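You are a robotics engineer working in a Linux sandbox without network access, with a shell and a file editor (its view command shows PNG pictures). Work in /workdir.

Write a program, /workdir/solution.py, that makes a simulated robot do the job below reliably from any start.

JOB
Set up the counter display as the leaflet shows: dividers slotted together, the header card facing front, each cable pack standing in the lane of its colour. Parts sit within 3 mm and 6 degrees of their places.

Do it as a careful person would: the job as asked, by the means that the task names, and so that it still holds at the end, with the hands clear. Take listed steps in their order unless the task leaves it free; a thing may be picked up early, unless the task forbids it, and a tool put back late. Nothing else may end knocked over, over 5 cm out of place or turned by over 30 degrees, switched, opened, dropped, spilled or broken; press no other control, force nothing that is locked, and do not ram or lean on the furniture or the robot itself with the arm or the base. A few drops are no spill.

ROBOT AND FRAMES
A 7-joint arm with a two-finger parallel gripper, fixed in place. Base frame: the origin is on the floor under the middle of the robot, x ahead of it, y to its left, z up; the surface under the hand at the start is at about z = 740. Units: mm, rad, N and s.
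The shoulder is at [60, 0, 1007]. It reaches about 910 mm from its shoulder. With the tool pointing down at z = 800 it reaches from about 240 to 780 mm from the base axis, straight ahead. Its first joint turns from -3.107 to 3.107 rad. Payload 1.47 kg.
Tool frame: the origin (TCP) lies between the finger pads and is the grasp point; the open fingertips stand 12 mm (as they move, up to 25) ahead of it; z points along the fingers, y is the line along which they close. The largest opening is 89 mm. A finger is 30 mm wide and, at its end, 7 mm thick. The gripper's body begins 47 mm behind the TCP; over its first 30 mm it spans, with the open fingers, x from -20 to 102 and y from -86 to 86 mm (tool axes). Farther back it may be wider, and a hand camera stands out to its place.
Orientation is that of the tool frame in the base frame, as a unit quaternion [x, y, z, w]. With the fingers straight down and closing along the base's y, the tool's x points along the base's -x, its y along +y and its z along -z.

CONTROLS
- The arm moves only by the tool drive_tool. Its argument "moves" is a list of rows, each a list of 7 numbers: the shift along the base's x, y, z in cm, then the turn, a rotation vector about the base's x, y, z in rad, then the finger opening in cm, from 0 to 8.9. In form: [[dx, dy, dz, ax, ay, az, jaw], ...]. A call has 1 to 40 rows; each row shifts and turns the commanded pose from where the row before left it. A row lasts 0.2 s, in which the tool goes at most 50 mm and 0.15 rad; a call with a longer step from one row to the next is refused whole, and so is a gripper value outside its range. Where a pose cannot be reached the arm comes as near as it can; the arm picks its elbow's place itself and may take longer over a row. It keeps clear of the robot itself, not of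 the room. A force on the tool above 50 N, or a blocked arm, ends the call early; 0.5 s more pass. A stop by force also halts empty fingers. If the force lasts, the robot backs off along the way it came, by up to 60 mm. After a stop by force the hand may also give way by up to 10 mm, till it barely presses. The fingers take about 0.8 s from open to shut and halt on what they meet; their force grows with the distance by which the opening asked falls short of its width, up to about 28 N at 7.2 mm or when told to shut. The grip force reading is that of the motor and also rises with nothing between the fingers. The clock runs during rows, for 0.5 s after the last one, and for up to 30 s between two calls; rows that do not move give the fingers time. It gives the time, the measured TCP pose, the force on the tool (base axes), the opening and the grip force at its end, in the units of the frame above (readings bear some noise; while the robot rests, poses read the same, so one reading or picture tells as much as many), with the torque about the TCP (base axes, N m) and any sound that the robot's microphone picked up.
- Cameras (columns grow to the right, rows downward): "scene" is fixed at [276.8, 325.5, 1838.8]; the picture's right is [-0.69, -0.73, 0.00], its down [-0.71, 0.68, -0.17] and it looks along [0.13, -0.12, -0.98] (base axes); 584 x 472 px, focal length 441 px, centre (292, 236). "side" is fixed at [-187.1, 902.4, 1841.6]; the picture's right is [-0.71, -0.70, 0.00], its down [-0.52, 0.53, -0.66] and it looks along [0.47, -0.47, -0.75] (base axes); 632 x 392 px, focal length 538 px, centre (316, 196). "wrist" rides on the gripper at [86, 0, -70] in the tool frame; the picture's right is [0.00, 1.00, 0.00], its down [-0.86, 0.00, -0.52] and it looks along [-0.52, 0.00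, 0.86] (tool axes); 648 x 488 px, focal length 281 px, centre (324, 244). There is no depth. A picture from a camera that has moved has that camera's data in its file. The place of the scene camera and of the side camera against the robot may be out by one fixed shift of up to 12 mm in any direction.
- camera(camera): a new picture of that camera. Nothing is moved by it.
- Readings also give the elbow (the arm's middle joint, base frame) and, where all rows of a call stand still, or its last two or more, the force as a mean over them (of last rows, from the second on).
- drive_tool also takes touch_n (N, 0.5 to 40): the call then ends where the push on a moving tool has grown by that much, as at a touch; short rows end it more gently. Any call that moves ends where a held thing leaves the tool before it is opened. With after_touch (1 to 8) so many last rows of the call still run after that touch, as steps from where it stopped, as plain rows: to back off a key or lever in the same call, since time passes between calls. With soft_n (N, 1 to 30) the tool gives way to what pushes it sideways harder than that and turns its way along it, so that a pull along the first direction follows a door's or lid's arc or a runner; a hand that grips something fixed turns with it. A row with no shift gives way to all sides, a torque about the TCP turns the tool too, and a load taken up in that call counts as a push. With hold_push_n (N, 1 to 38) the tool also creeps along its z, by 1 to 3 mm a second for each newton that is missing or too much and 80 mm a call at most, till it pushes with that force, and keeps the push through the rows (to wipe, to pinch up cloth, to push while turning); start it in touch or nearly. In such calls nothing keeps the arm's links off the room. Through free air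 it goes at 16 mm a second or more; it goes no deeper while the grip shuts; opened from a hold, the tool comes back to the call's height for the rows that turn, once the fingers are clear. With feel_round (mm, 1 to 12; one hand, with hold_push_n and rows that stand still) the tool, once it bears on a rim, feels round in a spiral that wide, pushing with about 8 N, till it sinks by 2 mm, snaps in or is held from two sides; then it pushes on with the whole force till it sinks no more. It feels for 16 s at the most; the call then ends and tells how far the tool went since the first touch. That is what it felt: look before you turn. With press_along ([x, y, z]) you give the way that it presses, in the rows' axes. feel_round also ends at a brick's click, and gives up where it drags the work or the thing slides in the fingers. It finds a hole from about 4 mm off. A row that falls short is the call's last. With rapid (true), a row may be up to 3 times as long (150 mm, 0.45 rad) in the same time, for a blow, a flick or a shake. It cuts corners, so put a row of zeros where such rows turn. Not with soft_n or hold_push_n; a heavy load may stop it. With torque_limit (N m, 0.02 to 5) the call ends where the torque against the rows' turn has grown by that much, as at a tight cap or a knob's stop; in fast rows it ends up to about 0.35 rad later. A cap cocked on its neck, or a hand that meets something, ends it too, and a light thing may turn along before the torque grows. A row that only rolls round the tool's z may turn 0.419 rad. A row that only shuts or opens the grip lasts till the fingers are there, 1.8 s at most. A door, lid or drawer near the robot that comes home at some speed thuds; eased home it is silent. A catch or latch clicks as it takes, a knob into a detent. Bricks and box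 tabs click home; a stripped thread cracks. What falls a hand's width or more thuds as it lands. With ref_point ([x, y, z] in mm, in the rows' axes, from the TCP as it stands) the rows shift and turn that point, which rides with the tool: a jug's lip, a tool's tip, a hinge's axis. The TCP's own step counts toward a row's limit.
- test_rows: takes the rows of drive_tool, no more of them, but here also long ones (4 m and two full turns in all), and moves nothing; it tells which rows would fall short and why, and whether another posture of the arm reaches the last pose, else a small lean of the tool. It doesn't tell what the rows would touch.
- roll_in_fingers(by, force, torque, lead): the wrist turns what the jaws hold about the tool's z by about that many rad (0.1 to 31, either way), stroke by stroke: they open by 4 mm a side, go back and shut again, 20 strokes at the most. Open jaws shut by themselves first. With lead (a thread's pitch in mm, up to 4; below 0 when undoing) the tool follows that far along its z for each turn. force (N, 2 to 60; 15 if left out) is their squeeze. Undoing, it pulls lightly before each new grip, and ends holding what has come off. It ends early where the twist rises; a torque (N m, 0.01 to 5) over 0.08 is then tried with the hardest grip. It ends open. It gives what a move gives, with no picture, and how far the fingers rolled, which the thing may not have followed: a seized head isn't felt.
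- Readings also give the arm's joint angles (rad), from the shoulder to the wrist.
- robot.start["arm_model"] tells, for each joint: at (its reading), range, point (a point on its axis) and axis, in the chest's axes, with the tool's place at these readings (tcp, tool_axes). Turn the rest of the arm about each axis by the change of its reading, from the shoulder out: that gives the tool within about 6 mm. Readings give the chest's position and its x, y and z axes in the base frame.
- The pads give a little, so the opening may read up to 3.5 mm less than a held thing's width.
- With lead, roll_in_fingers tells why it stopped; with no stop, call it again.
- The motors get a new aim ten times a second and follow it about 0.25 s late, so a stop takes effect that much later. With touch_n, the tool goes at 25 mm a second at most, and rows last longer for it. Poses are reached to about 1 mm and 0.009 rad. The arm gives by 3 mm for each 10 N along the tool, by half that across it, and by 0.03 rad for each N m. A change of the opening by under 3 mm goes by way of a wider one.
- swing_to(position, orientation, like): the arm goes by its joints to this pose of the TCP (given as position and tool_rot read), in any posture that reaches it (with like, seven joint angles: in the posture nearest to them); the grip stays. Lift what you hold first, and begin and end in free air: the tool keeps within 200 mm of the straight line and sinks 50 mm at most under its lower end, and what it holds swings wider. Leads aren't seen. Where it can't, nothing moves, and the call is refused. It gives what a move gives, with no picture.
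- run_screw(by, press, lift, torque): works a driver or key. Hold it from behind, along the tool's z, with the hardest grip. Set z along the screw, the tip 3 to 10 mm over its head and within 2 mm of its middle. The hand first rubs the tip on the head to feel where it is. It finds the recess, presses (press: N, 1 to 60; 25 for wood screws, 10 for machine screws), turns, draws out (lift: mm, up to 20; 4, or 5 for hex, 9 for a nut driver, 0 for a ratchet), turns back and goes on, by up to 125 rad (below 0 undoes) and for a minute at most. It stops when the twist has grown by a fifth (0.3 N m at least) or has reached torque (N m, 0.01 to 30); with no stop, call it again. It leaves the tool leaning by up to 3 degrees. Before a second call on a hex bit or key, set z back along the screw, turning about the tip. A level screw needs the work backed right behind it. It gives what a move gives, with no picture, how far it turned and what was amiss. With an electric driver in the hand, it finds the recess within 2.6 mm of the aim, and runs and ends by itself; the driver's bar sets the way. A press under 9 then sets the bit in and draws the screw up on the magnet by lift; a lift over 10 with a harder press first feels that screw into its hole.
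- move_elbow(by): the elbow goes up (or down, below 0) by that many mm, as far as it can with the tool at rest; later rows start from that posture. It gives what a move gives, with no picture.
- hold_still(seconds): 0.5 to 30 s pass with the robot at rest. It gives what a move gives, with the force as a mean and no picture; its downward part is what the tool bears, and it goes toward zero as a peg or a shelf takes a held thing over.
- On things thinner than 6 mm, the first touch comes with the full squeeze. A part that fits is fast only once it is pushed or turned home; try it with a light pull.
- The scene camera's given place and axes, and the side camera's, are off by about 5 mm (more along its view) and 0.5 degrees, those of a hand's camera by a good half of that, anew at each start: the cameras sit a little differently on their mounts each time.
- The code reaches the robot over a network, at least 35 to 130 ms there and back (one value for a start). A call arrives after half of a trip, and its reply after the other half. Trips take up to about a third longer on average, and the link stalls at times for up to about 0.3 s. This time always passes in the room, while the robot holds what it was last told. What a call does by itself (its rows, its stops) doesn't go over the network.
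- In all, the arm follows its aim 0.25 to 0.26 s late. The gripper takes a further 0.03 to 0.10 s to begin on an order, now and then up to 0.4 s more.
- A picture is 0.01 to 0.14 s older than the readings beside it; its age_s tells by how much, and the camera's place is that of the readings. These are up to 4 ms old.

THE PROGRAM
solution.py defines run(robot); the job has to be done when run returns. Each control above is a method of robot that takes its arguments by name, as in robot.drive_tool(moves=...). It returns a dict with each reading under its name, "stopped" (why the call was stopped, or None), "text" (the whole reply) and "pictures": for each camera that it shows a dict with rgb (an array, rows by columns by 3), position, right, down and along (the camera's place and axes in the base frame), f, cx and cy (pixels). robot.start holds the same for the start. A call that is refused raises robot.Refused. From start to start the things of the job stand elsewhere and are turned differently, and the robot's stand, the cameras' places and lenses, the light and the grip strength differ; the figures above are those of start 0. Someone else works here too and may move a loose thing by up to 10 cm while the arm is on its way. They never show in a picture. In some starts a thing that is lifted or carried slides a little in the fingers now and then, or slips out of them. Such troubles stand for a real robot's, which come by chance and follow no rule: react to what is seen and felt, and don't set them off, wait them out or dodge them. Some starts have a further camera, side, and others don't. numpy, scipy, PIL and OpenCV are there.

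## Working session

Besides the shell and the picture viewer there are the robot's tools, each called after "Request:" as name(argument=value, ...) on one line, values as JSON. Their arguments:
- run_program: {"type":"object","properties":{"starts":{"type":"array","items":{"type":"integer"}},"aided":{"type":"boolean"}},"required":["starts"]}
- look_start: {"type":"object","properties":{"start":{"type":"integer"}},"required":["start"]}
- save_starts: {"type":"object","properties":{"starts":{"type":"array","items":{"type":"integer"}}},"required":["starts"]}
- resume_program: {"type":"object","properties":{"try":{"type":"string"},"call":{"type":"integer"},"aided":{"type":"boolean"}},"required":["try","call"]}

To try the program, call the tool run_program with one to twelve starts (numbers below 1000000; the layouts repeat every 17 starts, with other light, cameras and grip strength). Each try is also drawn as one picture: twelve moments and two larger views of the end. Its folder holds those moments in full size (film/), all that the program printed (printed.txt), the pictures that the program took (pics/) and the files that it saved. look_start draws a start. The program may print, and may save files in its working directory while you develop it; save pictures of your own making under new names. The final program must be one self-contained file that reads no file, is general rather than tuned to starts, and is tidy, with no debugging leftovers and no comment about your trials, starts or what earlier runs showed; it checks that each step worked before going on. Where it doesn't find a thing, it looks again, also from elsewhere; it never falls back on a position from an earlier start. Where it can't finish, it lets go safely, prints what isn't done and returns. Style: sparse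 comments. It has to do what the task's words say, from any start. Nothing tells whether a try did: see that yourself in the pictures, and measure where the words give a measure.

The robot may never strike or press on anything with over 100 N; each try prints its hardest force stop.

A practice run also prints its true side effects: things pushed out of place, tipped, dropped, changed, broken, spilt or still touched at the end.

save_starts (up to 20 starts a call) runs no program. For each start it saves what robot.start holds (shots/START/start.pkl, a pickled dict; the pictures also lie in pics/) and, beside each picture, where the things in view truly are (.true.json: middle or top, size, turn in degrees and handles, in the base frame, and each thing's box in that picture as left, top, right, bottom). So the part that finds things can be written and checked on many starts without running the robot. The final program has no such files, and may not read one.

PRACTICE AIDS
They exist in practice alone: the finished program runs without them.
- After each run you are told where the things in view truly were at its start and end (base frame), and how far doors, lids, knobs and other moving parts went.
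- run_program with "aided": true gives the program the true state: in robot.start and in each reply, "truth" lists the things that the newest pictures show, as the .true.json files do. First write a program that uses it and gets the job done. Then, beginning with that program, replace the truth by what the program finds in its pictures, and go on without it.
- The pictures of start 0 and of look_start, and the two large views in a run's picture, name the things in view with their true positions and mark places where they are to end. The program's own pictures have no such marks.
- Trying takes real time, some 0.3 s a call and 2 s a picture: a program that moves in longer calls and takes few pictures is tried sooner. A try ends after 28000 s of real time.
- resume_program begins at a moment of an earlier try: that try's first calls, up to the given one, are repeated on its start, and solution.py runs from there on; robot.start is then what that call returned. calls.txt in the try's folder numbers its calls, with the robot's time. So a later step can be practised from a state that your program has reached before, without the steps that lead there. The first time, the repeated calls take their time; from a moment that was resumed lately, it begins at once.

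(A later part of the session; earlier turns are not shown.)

```bash
cd /workdir && ls && ls runs 2>/dev/null | tail -20 && cat build.sh && wc -l dev/p*.py
```

```text
build.sh
dev
dev_013
dev_015
dev_019
mont.py
pics
runs
shots
solution.py
start0
019_start128
019_start132
019_start133
020_start136
020_start137
020_start138
020_start139
021_start121
022_start140
022_start141
022_start142
022_start143
022_start144
022_start145
022_start146
022_start147
022_start148
022_start149
022_start150
022_start151
#!/bin/sh
# build.sh [d [drops-dict]]
cd /workdir; cat dev/p[1-9]_*.py > solution.py
[ -n "$1" ] && cat dev/z_debug.py >> solution.py
[ -n "$2" ] && echo "OPT.update($2)" >> solution.py
python -c "import ast;ast.parse(open('solution.py').read())"; wc -l solution.py
  129 dev/p1_base.py
  145 dev/p2_things.py
  468 dev/p3_sight.py
  203 dev/p4_arm.py
  285 dev/p5_plan.py
  430 dev/p6_job.py
   16 dev/packs.py
   35 dev/packs2.py
 1711 total
```

```bash
cd /workdir && ./build.sh && cat dev/p1_base.py dev/p2_things.py
```

```text
1660 solution.py
"""Sets up the counter display: dividers, header card, back row of packs, front row."""
import itertools
from contextlib import suppress
from dataclasses import dataclass, replace
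from functools import cache

import cv2
import numpy as np
from scipy.ndimage import map_coordinates
from scipy.optimize import least_squares, linear_sum_assignment
from scipy.spatial.transform import Rotation

rad = np.radians
TABLE = 740.0
SHOULDER = np.array([60.0, 0.0, 1007.0])
UP = np.array([0.0, 0.0, 1.0])


class Trouble(Exception):
    """A step did not go as planned."""


class Slip(Trouble):
    """A part has left the fingers."""


# Geometry: poses are 4 x 4 matrices, in mm.

def frame(at=(0, 0, 0), turn=(0, 0, 0)):
    T = np.eye(4)
    T[:3, :3] = cv2.Rodrigues(np.array(turn, float))[0]
    T[:3, 3] = at
    return T


def upright(x, y, z, yaw=0.0):
    return frame((x, y, z), (0, 0, yaw))


HALF_TURN = upright(0, 0, 0, np.pi)


def inv(T):
    out = np.eye(4)
    out[:3, :3] = T[:3, :3].T
    out[:3, 3] = -T[:3, 3] @ T[:3, :3]
    return out


def apply(T, points):
    return np.asarray(points, float) @ T[:3, :3].T + T[:3, 3]


def shifted(T, by):
    return frame(by) @ T


def turn_of(T):
    return Rotation.from_matrix(T[:3, :3]).as_rotvec()


def twist(T):
    return np.concatenate([T[:3, 3], turn_of(T)])


def between(a, b, share):
    return shifted(a, share * (b[:3, 3] - a[:3, 3])) @ frame(turn=share * turn_of(inv(a) @ b))


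def wrap(angle, period=2 * np.pi):
    return (angle + period / 2) % period - period / 2


def azimuth(p):
    return np.arctan2(p[1] - SHOULDER[1], p[0] - SHOULDER[0])


def radius(p):
    return np.hypot(p[0] - SHOULDER[0], p[1] - SHOULDER[1])


def polar(r, angle, z):
    return np.array([SHOULDER[0] + r * np.cos(angle), SHOULDER[1] + r * np.sin(angle), z])


def hand(at, heading, tilt=0.0):
    """Tool pose: camera side toward `heading`, fingers swung that way by `tilt`."""
    return upright(*at, heading) @ frame(turn=(0, -tilt, 0)) @ frame(turn=(np.pi, 0, 0))


def heading_of(T):
    return np.arctan2(T[0, 1], -T[1, 1])


def corners(box):
    return np.array(list(itertools.product(*np.transpose(box))))


def edge_points(boxes, spacing):
    """Points along all edges of some boxes, with the edges' directions."""
    points, ways = [], []
    for box in boxes:
        for axis in range(3):
            length = box[1][axis] - box[0][axis]
            count = max(1, round(length / spacing))
            steps = np.outer((np.arange(count) + 0.5) * length / count, np.eye(3)[axis])
            for corner in corners(box):
                if corner[axis] == box[0][axis] and length > 1:
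                    points.append(corner + steps)
                    ways.append(np.tile(np.eye(3)[axis], (count, 1)))
    return np.vstack(points), np.vstack(ways)


def first_hit(boxes, pose, origin, rays):
    """How far along each ray the boxes begin (inf for a miss)."""
    origin = apply(inv(pose), origin)
    rays = (rays @ pose[:3, :3])[..., None, :] + 1e-12
    a, b = (boxes[:, 0] - origin) / rays, (boxes[:, 1] - origin) / rays
    enter, leave = np.minimum(a, b).max(-1), np.maximum(a, b).min(-1)
    return np.where((enter <= leave) & (leave > 0), enter, np.inf).min(-1)


def gap(boxes, pose, points):
    """Least distance from some points to the boxes; below zero inside them."""
    local = apply(inv(pose), points)[:, None]
    out = np.maximum(boxes[:, 0] - local, local - boxes[:, 1])
    return (np.linalg.norm(np.maximum(out, 0), axis=-1) + np.minimum(out.max(-1), 0)).min()


# The things: x runs along each, -y is its front, the origin is the middle of its foot.

def block(x, y, z):
    return np.transpose([v if np.iterable(v) else (-v, v) for v in (x, y, z)])


def grid(*axes):
    return np.array(list(itertools.product(*axes)), float)


@dataclass(eq=False)
class Kind:
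    """A shape made of boxes.

    Upright, its outline is used above `clear_above`; with a printed `face`, that alone is used.
    `marks` tell its top from its foot: a set of points off its paint, then two sets on it.
    """
    name: str
    boxes: np.ndarray
    size: tuple
    foot: float
    face: np.ndarray = None
    clear_above: float = -1.0
    marks: np.ndarray = None

    def __post_init__(self):
        self.boxes = np.array(self.boxes, float)
        self.skin = self.boxes if self.face is None else self.face[None]
        self.points, self.ways = edge_points(self.skin, 3.0)
        self.hull = np.vstack([edge_points(self.boxes, 6.0)[0], *map(corners, self.boxes)])
        self.pivot = frame((0, 0, self.size[2] / 2))

    def lowest(self, pose):
        return apply(pose, self.hull)[:, 2].min()

    def turned(self, pose, *turn):
        return pose @ self.pivot @ frame(turn=turn) @ inv(self.pivot)

    def levelled(self, pose, height):
        """The nearest pose with a face down, at some height above the table."""
        axis, middle = pose[:3, np.abs(pose[2, :3]).argmax()], (pose @ self.pivot)[:3, 3]
        turn = np.cross(axis * np.sign(axis[2]), UP)
        level = frame(middle, turn / np.sinc(np.arcsin(np.linalg.norm(turn)) / np.pi)) @ frame(-middle) @ pose
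        return shifted(level, (TABLE + height - self.lowest(level)) * UP)


def divider(name, length, slots):
    return Kind(name, [block(length / 2, 1.5, (0, 52))], (length, 3, 52), 4,
                clear_above=10, marks=slots + grid((0, -5, 5), [0], [0])[:, None])


STAND = Kind("stand", [block(123.5, 49.9, (0, 4)), block(123.5, (-50, -47), (0, 45.2)),
                       block((-123.5, -120.5), (-50, 49.85), (0, 45.2)), block((120.5, 123.5), (-50, 49.85), (0, 45.2)),
                       block(123.5, (39, 42), (0, 45.2)), block(123.5, (47, 49.85), (0, 56.4))],
             (247, 100, 45), 0, clear_above=30)
LONG = divider("long divider", 239, grid((-60, 0, 60), [0], range(30, 51, 2)))
SHORT = divider("short divider", 83, grid([0], [0], range(2, 23)))
CARD = Kind("header card", [block(119.5, 1.5, (0, 175))], (239, 3, 175), 4,
            face=block(118.8, (-1.5, -1.4), (0, 175)),
            marks=grid(range(-110, 111, 10), [-1.5], (135, 150)) + grid([0], [0], (0, -110, -120))[:, None])
CARD_BACK = Kind("back of the card", CARD.boxes, CARD.size, 4, clear_above=60)
LABEL = Kind("label", [block(25.6, 0.05, (13.3, 37.2))], (51, 0, 37), 0, face=block(25.6, 0.05, (13.3, 37.2)))
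PACK = Kind("cable pack", [block(23.55, 14.8, (0.2, 77.8)), block(19.85, 1.2, (77.8, 101.3))], (48, 30, 102), 0)
HOLDER = Kind("holder", [block(110, 15, (-4, 36))], (220, 30, 40), 4)
RACK = Kind("rack", [block(110, 66, (-4, 20))], (220, 132, 24), 4)
LEAFLET = Kind("leaflet", [block(210, (z / 2 - 97, 97), (z, z + 38)) for z in range(0, 265, 38)], (420, 194, 265), 0)
PARTS = (LONG, SHORT, CARD, PACK)
COLOURS = ("red", "yellow", "blue", "orange")
FLOOR, FRONT, MIDLINE, CARD_SLOT = 4.0, -50.4, -4.0, 44.3
CROSSINGS, LANES, ROWS = (0, -60, 60), (-90, -30, 30, 90), (18.0, -26.0)
GROOVES = {RACK: (-50, 0, 50), HOLDER: (0,), STAND: (CARD_SLOT,)}


def stands(pose):
    return pose[2, 2] > np.cos(rad(4))


@dataclass(eq=False)
class Thing:
    """`barred` holds the widths of the grips that have failed on it as it lies."""
    kind: Kind
    paint: str
    pose: np.ndarray
    riders: tuple = ()
    doubted: bool = False
    handled: int = 0
    barred: tuple = ()

    def move(self, pose):
        for rider in self.riders:
            rider.pose = pose @ inv(self.pose) @ rider.pose
        self.pose = pose

    @property
    def middle(self):
        return (self.pose @ self.kind.pivot)[:3, 3]

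    @property
    def hull(self):
        return apply(self.pose, self.kind.hull)

    @property
    def standing(self):
        return stands(self.pose)

    @property
    def front(self):
        """The heading that its front faces."""
        return np.arctan2(-self.pose[1, 1], -self.pose[0, 1])

    @property
    def lying(self):
        return abs(self.pose[2, 2]) < 0.5 if self.kind is PACK else abs(self.pose[2, 1]) > 0.8

    def gap(self, points):
        return gap(self.kind.boxes, self.pose, points)

    def __str__(self):
        return f"{self.paint} {self.kind.name}" if self.kind is PACK else self.kind.name


OPEN = 88.9


def tip_ahead(opening):
    """How far the fingertips stand ahead of the TCP."""
    return np.sqrt(55.0 ** 2 - (opening / 2 - 9.0) ** 2) - 30.0


def finger_boxes(opening):
    h, tip = opening / 2, tip_ahead(opening)
    right = np.array([block(15, (h, h + 7), (tip - 36, tip)), block(9, (h, h + 13), (tip - 40, tip - 9)),
                      block(13, (h + 3, h + 20), (tip - 54, tip - 38)),
                      block(13, (0.7 * h + 5, h + 32), (tip - 64, tip - 50)),
                      block(13, (0.4 * h + 5, h + 48), (-75, tip - 62))])
    return np.vstack([right, np.sort(right * (1, -1, 1), axis=1)])


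def hand_boxes(opening):
    """The fingers, and the hand's body with some room to spare."""
    body = [block((-24, 48), 54, (-150, -44)), block((-56, 0), 44, (-124, -73)),
            block((40, 109), 29, (-104, -49)), block(48, 48, (-250, -150))]
    return np.vstack([finger_boxes(opening), body])
```

```bash
cd /workdir && cat dev/p3_sight.py
```

```text
# Sight: colour masks find a thing, then its model's outline is fitted to the picture.

TABLE_COLOUR = np.array([120.0, 114.0, 95.0])
HUES = {"red": (-16, 9), "orange": (11, 31), "yellow": (40, 60), "green": (64, 105), "blue": (200, 240)}
CONTRASTS = {"dark": (-0.5, -0.5, 0.87), "white": (0, 0, 0.6), "green": (-0.5, 1, -0.57), "red": (0.6, -0.63, 0),
             "orange": (0.6, -0.2, -0.52), "yellow": (0.35, 0.35, -0.86), "blue": (-0.55, 0, 0.7),
             "wood": (0.9, -0.3, -0.5), "brown": (0.8, 0.4, -1.49)}
CELL = 2.5
MAP = np.array([[CELL, 0, -400], [0, CELL, -850], [0, 0, 1]])
MAP_SIZE = (600, 800)
CELLS = np.dstack(np.meshgrid(*(np.arange(n) * CELL + MAP[k, 2] for k, n in enumerate(MAP_SIZE)), TABLE))


class Lens:
    """The wrist camera's place on the hand, as given and as measured, and its colour cast."""

    def __init__(self, picture, tool):
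        axes = np.transpose([picture[name] for name in ("right", "down", "along")])
        self.given = inv(tool) @ frame(picture["position"], Rotation.from_matrix(axes).as_rotvec())
        self.mount = self.given
        self.balance = np.ones(3)

    def aimed(self, target, heading, tilt, distance):
        """The tool pose that looks at a point."""
        T = hand((0, 0, 0), heading, tilt)
        return shifted(T, target - apply(T @ self.mount, (0, 0, distance)))

    def set_balance(self, views):
        ground = np.array([polar(r, a, TABLE) for r in range(380, 700, 15) for a in np.arange(-0.3, 1.2, 0.03)])
        seen = []
        for view in views:
            uv = view.pixels(ground)
            uv = uv[view.read(view.free, uv)].round().astype(int)
            seen.append(view.raw[uv[:, 1], uv[:, 0]])
        self.balance = TABLE_COLOUR / np.median(np.vstack(seen), axis=0)


class View:
    """A wrist picture with the tool pose at which it was taken."""

    def __init__(self, picture, tool, opening, lens):
        self.raw, self.tool, self.opening, self.lens = picture["rgb"], tool, opening, lens
        self.f, self.centre = picture["f"], np.array([picture["cx"], picture["cy"]]) - 0.5
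        self.refresh()

    def refresh(self):
        """Marks the pixels that the hand does not cover."""
        free = np.ones(self.raw.shape[:2], np.uint8)
        for box in finger_boxes(self.opening):
            self.cover(free, apply(self.tool, corners(box)), 0)
        if self.opening > 8:
            free = cv2.erode(free, np.ones((1, 19 if self.opening > 70 else 7), np.uint8))
        free[:2] = free[int(self.pixels((0, 0, -36), self.lens.mount)[1]):] = free[:, :2] = free[:, -2:] = 0
        self.free, self.masks, self.contrasts = free > 0, {}, {}

    @property
    def camera(self):
        return self.tool @ self.lens.mount

    def pixels(self, points, camera=None):
        local = apply(inv(self.camera if camera is None else camera), points)
        return self.f * local[..., :2] / np.maximum(local[..., 2:], 1.0) + self.centre

    def of_map(self, level):
        """The homography from the map, at some height above the table, to the picture."""
        K = np.array([[self.f, 0, self.centre[0]], [0, self.f, self.centre[1]], [0, 0, 1]])
        return K @ (inv(self.camera) @ frame((0, 0, TABLE + level)))[:3, [0, 1, 3]] @ MAP

    def cover(self, image, points, value):
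        cv2.fillConvexPoly(image, cv2.convexHull(self.pixels(points).round().astype(np.int32)), value)

    def rays(self, uv):
        """Directions whose unit is the depth along the camera's axis."""
        flat = (uv - self.centre) / self.f
        return np.concatenate([flat, np.ones_like(flat[..., :1])], -1) @ self.camera[:3, :3].T

    @staticmethod
    def read(image, uv):
        return map_coordinates(image, [uv[..., 1], uv[..., 0]], order=int(image.dtype != bool))

    def contrast(self, paint):
        if paint not in self.contrasts:
            self.contrasts[paint] = (self.raw @ (self.lens.balance * CONTRASTS[paint])).astype(np.float32)
        return self.contrasts[paint]

    def mask(self, paint):
        if paint not in self.masks:
            rgb = cv2.GaussianBlur((self.raw * self.lens.balance).astype(np.float32), (0, 0), 0.6)
            hue, saturation, value = cv2.split(cv2.cvtColor(rgb, cv2.COLOR_RGB2HSV))
            warmth = -rgb @ np.array(CONTRASTS["dark"], np.float32)
            if paint == "dark":
                mask = (warmth < 0.08 * value + 3) & (saturation * value < 0.3 * value + 8) & (value < 175)
            elif paint == "white":
                mask = (warmth < 0.21 * value) & (saturation < 0.2) & (value > np.where(warmth > 0.05 * value, 85, 165))
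            elif paint == "table":
                mask = (hue > 36) & (hue < 62) & (saturation > 0.15) & (saturation < 0.34)
            elif paint == "wood":
                mask = (hue > 27) & (hue < 41.5) & (saturation > 0.24) & (saturation < 0.45)
            elif paint == "brown":
                mask = (hue > 27) & (hue < 42) & (saturation > 0.34) & (saturation < 0.52)
            else:
                low, high = HUES[paint]
                mask = ((hue - low) % 360 < high - low) & (saturation > (0.3 if paint == "blue" else 0.4)) & (value > 25)
            self.masks[paint] = mask
        return self.masks[paint]


@dataclass
class Edges:
    """Model points matched to pixels, their edges' directions, and those of all points tried."""
    points: np.ndarray
    uv: np.ndarray
    normal: np.ndarray
    ways: np.ndarray
    tried: np.ndarray


def outline(view, thing, pose, others, reach):
    """Which model points lie on a thing's visible outline, with their pixels and outward normals."""
    kind, eye = thing.kind, view.camera[:3, 3]
    world = apply(pose, kind.points)
    uv = view.pixels(world)
    along = view.pixels(apply(pose, kind.points + kind.ways)) - uv
    scale = np.linalg.norm(along, axis=1, keepdims=True) + 1e-9
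    normal = along[:, ::-1] * (1, -1) / scale
    ahead, behind = (np.isfinite(first_hit(kind.skin, pose, eye, view.rays(uv + side * normal)))
                     for side in (0.25, -0.25))
    normal[ahead] *= -1
    keep = (ahead != behind) & (scale[:, 0] > 0.15) & (kind.face is None or apply(inv(pose), eye)[1] < -25)
    keep &= (kind.points[:, 2] > kind.clear_above) | (pose[2, 2] < 0.95)
    probes = uv[:, None] + normal[:, None] * np.array([-2.0, 0.0, 2.0, reach / 2 + 1])[:, None]
    keep &= view.read(view.free, probes).all(1)
    keep = np.flatnonzero(keep)
    depth = apply(inv(view.camera), world)[:, 2:]
    for other in others:
        if len(keep) and (kind, other.kind) != (LABEL, STAND):
            hit = first_hit(other.kind.boxes, other.pose, eye, view.rays(probes[keep]))
            hidden = hit < (np.inf if other.paint == thing.paint else depth[keep])
            keep = keep[~hidden.any(1)]
    return keep, uv[keep], normal[keep]


def match(view, thing, pose, others, reach):
    """Where the picture's edges lie beside the outline."""
    others = [other for other in others if other is not thing]
    if thing.kind is CARD and apply(inv(pose), view.camera[:3, 3])[1] > 25:
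        thing = Thing(CARD_BACK, "brown", pose)
    tried, uv, normal = outline(view, thing, pose, others, reach)
    steps = np.arange(-reach - 2.5, reach + 2.6, 0.5)
    line = uv[:, None] + normal[:, None] * steps[:, None]
    image, tangent = view.contrast(thing.paint), normal[:, None, ::-1] * (1, -1)
    profile = np.mean([view.read(image, line + side * tangent) for side in (-1, 0, 1)], axis=0)
    fall = profile[:, 2:-6] - profile[:, 6:-2]
    inside, free = view.read(view.mask(thing.paint), line), view.read(view.free, line)
    valid = (inside[:, :-8] | inside[:, 2:-6]) & free[:, :-8] & free[:, 8:]
    if thing.paint != "white":
        valid &= ~inside[:, 8:]
    steps = steps[4:-4]
    peak = (fall[:, 1:-1] >= fall[:, :-2]) & (fall[:, 1:-1] > fall[:, 2:]) & valid[:, 1:-1]
    score = np.where(peak, fall[:, 1:-1] * np.exp(-(steps[1:-1] / reach) ** 2), 0)
    best, rows = score.argmax(1) + 1, np.arange(len(uv))
    a, b, c = (fall[rows, best + k] for k in (-1, 0, 1))
    found = (score[rows, best - 1] > 0) & (b > 6)
    offset = steps[best] + 0.25 * (a - c) / np.minimum(a - 2 * b + c, -1e-6)
    return Edges(thing.kind.points[tried[found]], (uv + offset[:, None] * normal)[found], normal[found],
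                 thing.kind.ways[tried[found]], thing.kind.ways[tried])


def match_all(view, thing, pose, others, reach):
    """The same for a thing together with the labels and dividers that ride on it."""
    parts = []
    for member in (thing, *(rider for rider in thing.riders if rider.kind in (LABEL, LONG, SHORT))):
        offset = inv(thing.pose) @ member.pose
        edges = match(view, member, pose @ offset, others, reach)
        turn = np.abs(offset[:3, :3]).round().T
        parts.append((apply(offset, edges.points), edges.uv, edges.normal, edges.ways @ turn, edges.tried @ turn))
    return Edges(*map(np.concatenate, zip(*parts)))


def misfit(view, edges, pose, camera=None):
    return ((view.pixels(apply(pose, edges.points), camera) - edges.uv) * edges.normal).sum(1)


def solve(errors, x, scale):
    """Robust least squares on outline errors; the unknowns are in units of their expected size."""
    for _ in range(4):
        parts = errors(x)
        now = np.concatenate(parts)
        trust = np.concatenate([np.full(len(part), min(1.0, 60 / (len(part) + 1))) for part in parts])
        weight = trust / (scale ** 2 + now ** 2)
        slopes = np.array([(np.concatenate(errors(x + 1e-3 * unit)) - now) / 1e-3 for unit in np.eye(len(x))])
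        x = x - np.linalg.solve((slopes * weight) @ slopes.T + np.eye(len(x)), slopes @ (weight * now) + x)
    return x


def fit(views, thing, others, slack, reaches=(8, 4, 2, 2)):
    """A thing's pose from its outline, and the share of the outline that agrees.

    `slack` is how far each of its three shifts and turns may be from the pose it has.
    """
    pivot = thing.kind.pivot

    def posed(x):
        return thing.pose @ pivot @ frame(*(x * slack).reshape(2, 3)) @ inv(pivot)

    def errors(x):
        pose = posed(x)
        return [misfit(view, edges, pose) for view, edges in zip(views, found)]

    x, slack = np.zeros(6), np.array(slack, float)
    views = [view for view in views if view.read(view.free, view.pixels(thing.hull)).any()] or views[:1]
    for reach in reaches:
        found = [match_all(view, thing, posed(x), others, reach) for view in views]
        x = solve(errors, x, reach / 4)
    agree = sum(edges.ways[np.abs(error) < 1.2].sum(0) for edges, error in zip(found, errors(x)))
    tried = sum(edges.tried.sum(0) for edges in found)
    each_way = [3 * a / b for a, b in zip(agree[:2], tried[:2]) if b >= 25 and thing.kind is STAND]
    return posed(x), min([agree.sum() / max(tried.sum(), 20), *each_way])


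def fit_from(views, thing, others, slack, starts, **options):
    """The best of the fits that begin at several poses."""
    others = [other for other in others if other is not thing]
    fits = [fit(views, Thing(thing.kind, thing.paint, pose), others, slack, **options) for pose in starts]
    return max(fits, key=lambda result: result[1])


def calibrate(lens, views, stand):
    """Finds the camera's true place on the hand from views of the stand at several headings."""
    slack = np.concatenate([[5, 5, 0.7, 0.002, 0.002, 0.05], [3] * 3 + [0.006] * 3,
                            ([0.5] * 3 + [0.001] * 3) * len(views)])
    start = stand.pose

    def frames(x):
        return [frame(*part) for part in (x * slack).reshape(-1, 2, 3)]

    def errors(x):
        moved, mount, *noise = frames(x)
        return [misfit(view, edges, start @ moved, view.tool @ off @ lens.given @ mount)
                for view, edges, off in zip(views, found, noise)]

    x = np.zeros(len(slack))
    for reach in (12, 6, 3, 2):
        found = [match_all(view, stand, stand.pose, [], reach) for view in views]
        x = solve(errors, x, reach / 4)
        moved, mount = frames(x)[:2]
        stand.move(start @ moved)
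        lens.mount = lens.given @ mount
        for view in views:
            view.refresh()


LEVELS = {STAND: (4, 40), RACK: (12, 24), CARD: (45, 70, 95, 173), PACK: (12, 45, 78)}


def footprints(views, kind, paint):
    """Map of the table: how surely something of this paint and height stands on each cell."""
    votes, total = np.zeros((2, *MAP_SIZE[::-1]), np.float32)
    for view in views:
        hiding = [view.mask(colour) for colour in (["white"] if kind is RACK else HUES) if colour != paint]
        known = (view.free & ~np.any(hiding, axis=0)).astype(np.float32)
        layers = np.dstack([view.mask(paint) * known + 1 - known, known, np.ones_like(known)])
        warped = [cv2.warpPerspective(layers, np.linalg.inv(view.of_map(level)), MAP_SIZE) for level in LEVELS[kind]]
        weight = np.mean(warped, axis=0)[..., 1] * np.min(warped, axis=0)[..., 2]
        if kind is CARD:
            votes, total = np.maximum(votes, np.min(warped, axis=0)[..., 0] * weight), np.float32(1)
        else:
            votes, total = votes + np.min(warped, axis=0)[..., 0] * weight, total + weight
    return votes / np.maximum(total, 0.9)


def peaks(ground, kind, others, count):
    """Poses within the arm's reach at which a kind's ground plan suits a map, with their scores, best first."""
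    length, width = kind.size[0] / 2, max(kind.size[1] / 2, 2.5)
    span = np.arange(-int((length + width + 14) / CELL), int((length + width + 14) / CELL) + 1) * CELL
    u, v = np.meshgrid(span, span)
    best, yaws = np.full((2, *ground.shape), -1, np.float32)
    for yaw in np.arange(0, np.pi, min(0.2, max(5, width / 8) / length)):
        a, b = np.abs(u * np.cos(yaw) + v * np.sin(yaw)) - length, np.abs(v * np.cos(yaw) - u * np.sin(yaw)) - width
        core, sides, ends = (a < 0) & (b < 0), (a < 0) & (b > 4) & (b < 12), (b < 0) & (a > 3) & (a < 14)
        kernel = core / core.sum() - 0.6 * sides / sides.sum() - 0.4 * ends / ends.sum()
        score = cv2.filter2D(ground.astype(np.float32), -1, kernel.astype(np.float32))
        yaws[score > best] = yaw
        best = np.maximum(best, score)

    def rule_out(pose, size, along, across):
        local = np.abs(apply(inv(pose), CELLS))
        best[(local[..., 0] < size[0] / 2 + along) & (local[..., 1] < size[1] / 2 + across)] = -1

    best[np.abs(radius(CELLS.T).T - 530) > (500 if kind is LEAFLET else 370)] = -1
    for other in others:
        rule_out(other.pose, other.kind.size, 10, 10)
    found = []
    while len(found) < count and best.max() > 0.12:
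        at = np.unravel_index(best.argmax(), best.shape)
        found.append((float(best[at]), upright(*CELLS[at][:2], TABLE + kind.foot, yaws[at])))
        rule_out(found[-1][1], kind.size, 0.6 * length, 0.6 * width + 12)
    return found


def sightings(views, kind, paint, others):
    """Rough poses of upright things of one kind, with scores; dividers are expected along the rack's grooves."""
    if kind in (LONG, SHORT):
        spots = grid(np.linspace(-70, 70, 11) if kind is SHORT else [0], GROOVES[RACK], [0])
        return [(0.35, rack.pose @ frame(spot)) for rack in others if rack.kind is RACK for spot in spots]
    return peaks(footprints(views, kind, paint), kind, others, 4)


ON_TABLE = (6, 6, 0, 0, 0, 0.1)


def search(views, kind, paint, others):
    """The things of one kind that some views show apart from the others, with scores, surest first."""
    fitted, found = [], []
    for score, pose in sightings(views, kind, paint, others):
        if all(other.gap(pose[None, :3, 3] + 30 * UP) > 0 or other.kind in (RACK, HOLDER) for other in others):
            starts = [pose, pose @ HALF_TURN] if kind is CARD else [pose]
            pose, share = fit_from(views, Thing(kind, paint, pose), others, ON_TABLE, starts)
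            fitted.append((score if kind is STAND else score * share, Thing(kind, paint, pose)))
    for score, thing in sorted(fitted, key=lambda item: -item[0]):
        if all(other.gap(thing.hull) > 3 for _, other in found):
            found.append((score, thing))
    return found


def read_labels(views, pose):
    """The colours of the four labels on a stand's front wall, and how clear the faintest is."""
    patch = grid(range(-20, 21, 4), [FRONT], range(16, 36, 4))
    shares = np.zeros((len(LANES), len(COLOURS)))
    for view in views:
        if apply(inv(pose), view.camera[:3, 3])[1] < -80:
            uv = view.pixels(apply(pose, patch + np.outer(LANES, (1, 0, 0))[:, None]))
            shares += np.transpose([view.read(view.mask(colour) & view.free, uv).mean(1) for colour in COLOURS])
    lanes, colours = linear_sum_assignment(-shares)
    return [COLOURS[k] for k in colours], shares[lanes, colours].min()


def bare_table(views, things):
    """Map of the table top, apart from where unknown things stand on it."""
    def disc(size):
        return cv2.getStructuringElement(cv2.MORPH_ELLIPSE, (size, size))

    bare = np.any([view.read(view.mask("table") & view.free, view.pixels(CELLS)) for view in views], axis=0)
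    for thing in things:
        bare |= (np.abs(apply(inv(thing.pose), CELLS)[..., :2]) < np.array(thing.kind.size[:2]) / 2 + 12).all(-1)
    bare = cv2.morphologyEx(cv2.medianBlur(bare.astype(np.uint8), 9), cv2.MORPH_OPEN, disc(17))
    regions = cv2.connectedComponents(cv2.morphologyEx(bare, cv2.MORPH_CLOSE, disc(25)))[1]
    return regions == np.bincount(regions[regions > 0]).argmax()


def leaflets(table, things):
    """The leaflet, if there is a patch of its size in the table's map; it leans away from the robot."""
    rim = cv2.convexHull(CELLS[table][:, :2].astype(np.float32))
    return [Thing(LEAFLET, "white", max(pose, pose @ HALF_TURN, key=lambda T: T[:3, 1] @ (T[:3, 3] - SHOULDER)))
            for score, pose in peaks(~table, LEAFLET, things, 3)
            if score > 0.38 and cv2.pointPolygonTest(rim, pose[:2, 3], True) > -30]


def table_points(table, spacing, room):
    """A grid of points on the table that keep some room to its edges."""
    inside = CELL * cv2.distanceTransform(table.astype(np.uint8), cv2.DIST_L2, 3) > room
    return CELLS[::spacing, ::spacing][inside[::spacing, ::spacing]]


def measure(views, thing, others):
    """Fits a thing that should be near the pose it has; one with a level face stays level."""
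    upward = np.abs(thing.pose[2, :3])
    slack = np.array([3, 3, 3, 0.03, 0.03, 0.03])
    if upward.max() > np.cos(rad(4)):
        slack = np.concatenate([4 - 3.7 * upward.round(), 0.06 * upward.round()])
        if thing.kind.foot and upward[1] < 0.5:
            slack[3:] += 0.015 * (1 - upward.round()) * (1, 0, 1)
    return fit(views, thing, others, slack)


def settled(kind, pose):
    """The pose with a face lying on the table, a floor or a rack if it is nearly that; else the pose itself."""
    levels = [kind.levelled(pose, height) for height in (0, FLOOR, 24, 40)]
    return min([*levels, pose], key=lambda T: np.abs(apply(T - pose, kind.hull)[:, 2]).max() + 3 * (T is pose))


def righted(views, thing, pose):
    """Of a new pose and that upside down, the one whose marks show better; in doubt, the likelier after a fall."""
    def dips(view, pose):
        uv = view.pixels(apply(pose, kind.marks + grid((-1.2, 0, 1.2), [0], [0])[:, None, None]))
        level = view.read(view.contrast(thing.paint), uv)
        shown = view.read(view.free, uv).all(1) & view.read(view.mask(thing.paint), uv[:, 1:]).all(1)
        return ((level[:, 1:].min(1) - level[:, 0]) * shown).mean(1).max()

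    def merit(pose):
        lengthwise = pose[:3, 0] @ thing.pose[:3, 0] if kind is CARD else 0
        return max(np.mean([dips(view, pose) for view in views]), 0) + 5 * (pose[2, 2] + lengthwise)

    kind = thing.kind
    return pose if kind.marks is None else max(pose, kind.turned(pose, 0, np.pi, 0), key=merit)


def clues(view, thing, others, table):
    """How far each pixel is from paint of the thing that nothing else explains, and where it may be hidden."""
    hidden, explained = np.zeros((2, *view.free.shape), np.uint8)
    alike = {"white": ("white", *HUES), "green": ("white", "wood", "orange", "yellow")}.get(thing.paint, [thing.paint])
    for other in others:
        for box in other.kind.boxes:
            view.cover(explained if other.paint in alike else hidden, apply(other.pose, corners(box)), 1)
    explained = cv2.dilate(explained, np.ones((5, 5), np.uint8)) > 0
    if thing.kind is not PACK:
        inland = cv2.erode(table.astype(np.uint8), np.ones((7, 7), np.uint8))
        explained |= cv2.warpPerspective(inland, view.of_map(0), view.free.shape[::-1]) == 0
    own = view.mask(thing.paint) | (thing.kind is CARD and view.mask("brown") | view.mask("white"))
    own = cv2.morphologyEx(own.astype(np.uint8), cv2.MORPH_CLOSE, np.ones((7, 7), np.uint8))
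    distance = cv2.distanceTransform((~((own > 0) & view.free & ~explained)).astype(np.uint8), cv2.DIST_L2, 3)
    return distance, (hidden > 0) | explained | np.any([view.mask(colour) for colour in HUES], axis=0)


def locate(views, thing, others, table, within=np.inf):
    """Finds a part in any attitude, within some distance of where it was; gives its pose and how sure that is."""
    kind, chance = thing.kind, np.random.default_rng(0)
    seen = [(view, *clues(view, thing, others, table)) for view in views]
    probes = kind.points[chance.choice(len(kind.points), 60, replace=False)] - kind.pivot[:3, 3]

    def support(points, blur):
        total = count = 0
        for view, distance, hidden in seen:
            uv = np.clip(view.pixels(points), 0, np.array(hidden.shape[::-1]) - 1).round().astype(int)
            at = uv[..., 1], uv[..., 0]
            total = total + view.free[at] * np.maximum(1 - distance[at] / blur, hidden[at] - 1.0)
            count = count + view.free[at]
        return total / np.maximum(count, 2.5)

    def anneal(middles):
        turns = Rotation.from_quat(chance.normal(size=(len(middles), 4)))
        for spread in np.geomspace(1, 0.05, 26):
            offsets = probes @ turns.as_matrix().transpose(0, 2, 1)
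            middles[:, 2] = np.maximum(middles[:, 2], TABLE - offsets[..., 2].min(1))
            edge, beyond = (support(middles[:, None] + points, 1.5 + 10 * spread).mean(1)
                            for points in (offsets, 1.2 * offsets[:, :30]))
            best = np.resize(np.argsort(0.4 * beyond - edge)[:25], 300)
            noise = spread * chance.normal(size=(2, 300, 3)) * chance.random((300, 1))
            noise[:, :25] = 0
            middles = middles[best] + (8 + kind.size[2] / 10) * noise[0]
            turns = Rotation.from_rotvec(0.3 * noise[1]) * turns[best]
        return frame(middles[0], turns[0].as_rotvec()) @ inv(kind.pivot)

    def judged(pose):
        sides = [pose, kind.turned(pose, 0, 0, np.pi)] if kind is CARD else [pose]
        pose, share = fit_from(views, thing, others, (6, 6, 6, 0.2, 0.2, 0.2), sides, reaches=(10, 6, 3, 2, 2))
        score = np.sqrt(share * max(support(apply(pose @ kind.pivot, probes), 2).mean(), 0))
        return score * (1 if settled(kind, pose) is pose else 1.1), pose

    ground = table_points(table, 3, 0)
    ground = ground[np.linalg.norm((ground - thing.middle)[:, :2], axis=1) < within]
    voxels = (ground[:, None] + np.arange(2, 130, 9)[:, None] * UP).reshape(-1, 3)
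    votes, found = support(voxels, 4), [judged(thing.pose)]
    for _ in range(5):
        likely = np.flatnonzero(votes >= 0.6 * votes.max(initial=1e-3))
        if len(likely):
            found.append(judged(anneal(voxels[chance.choice(likely, 2500)])))
            middle = (found[-1][1] @ kind.pivot)[:3, 3]
            votes[np.linalg.norm(voxels - middle, axis=1) < kind.size[0] / 2 + 30] *= 0.7
    lengthwise = UP if kind is PACK else np.array([1.0, 0, 0])
    for turns in ([(0, np.pi / 2, 0), (0, np.pi, 0)], np.outer(rad(range(30, 181, 30)), lengthwise)):
        pose = max(found, key=lambda result: result[0])[1]
        found += [judged(kind.turned(pose, *turn)) for turn in turns]
    score, pose = max(found, key=lambda result: result[0])
    pose = measure(views, replace(thing, pose=settled(kind, pose)), others)[0]
    return righted(views, thing, pose), score
```

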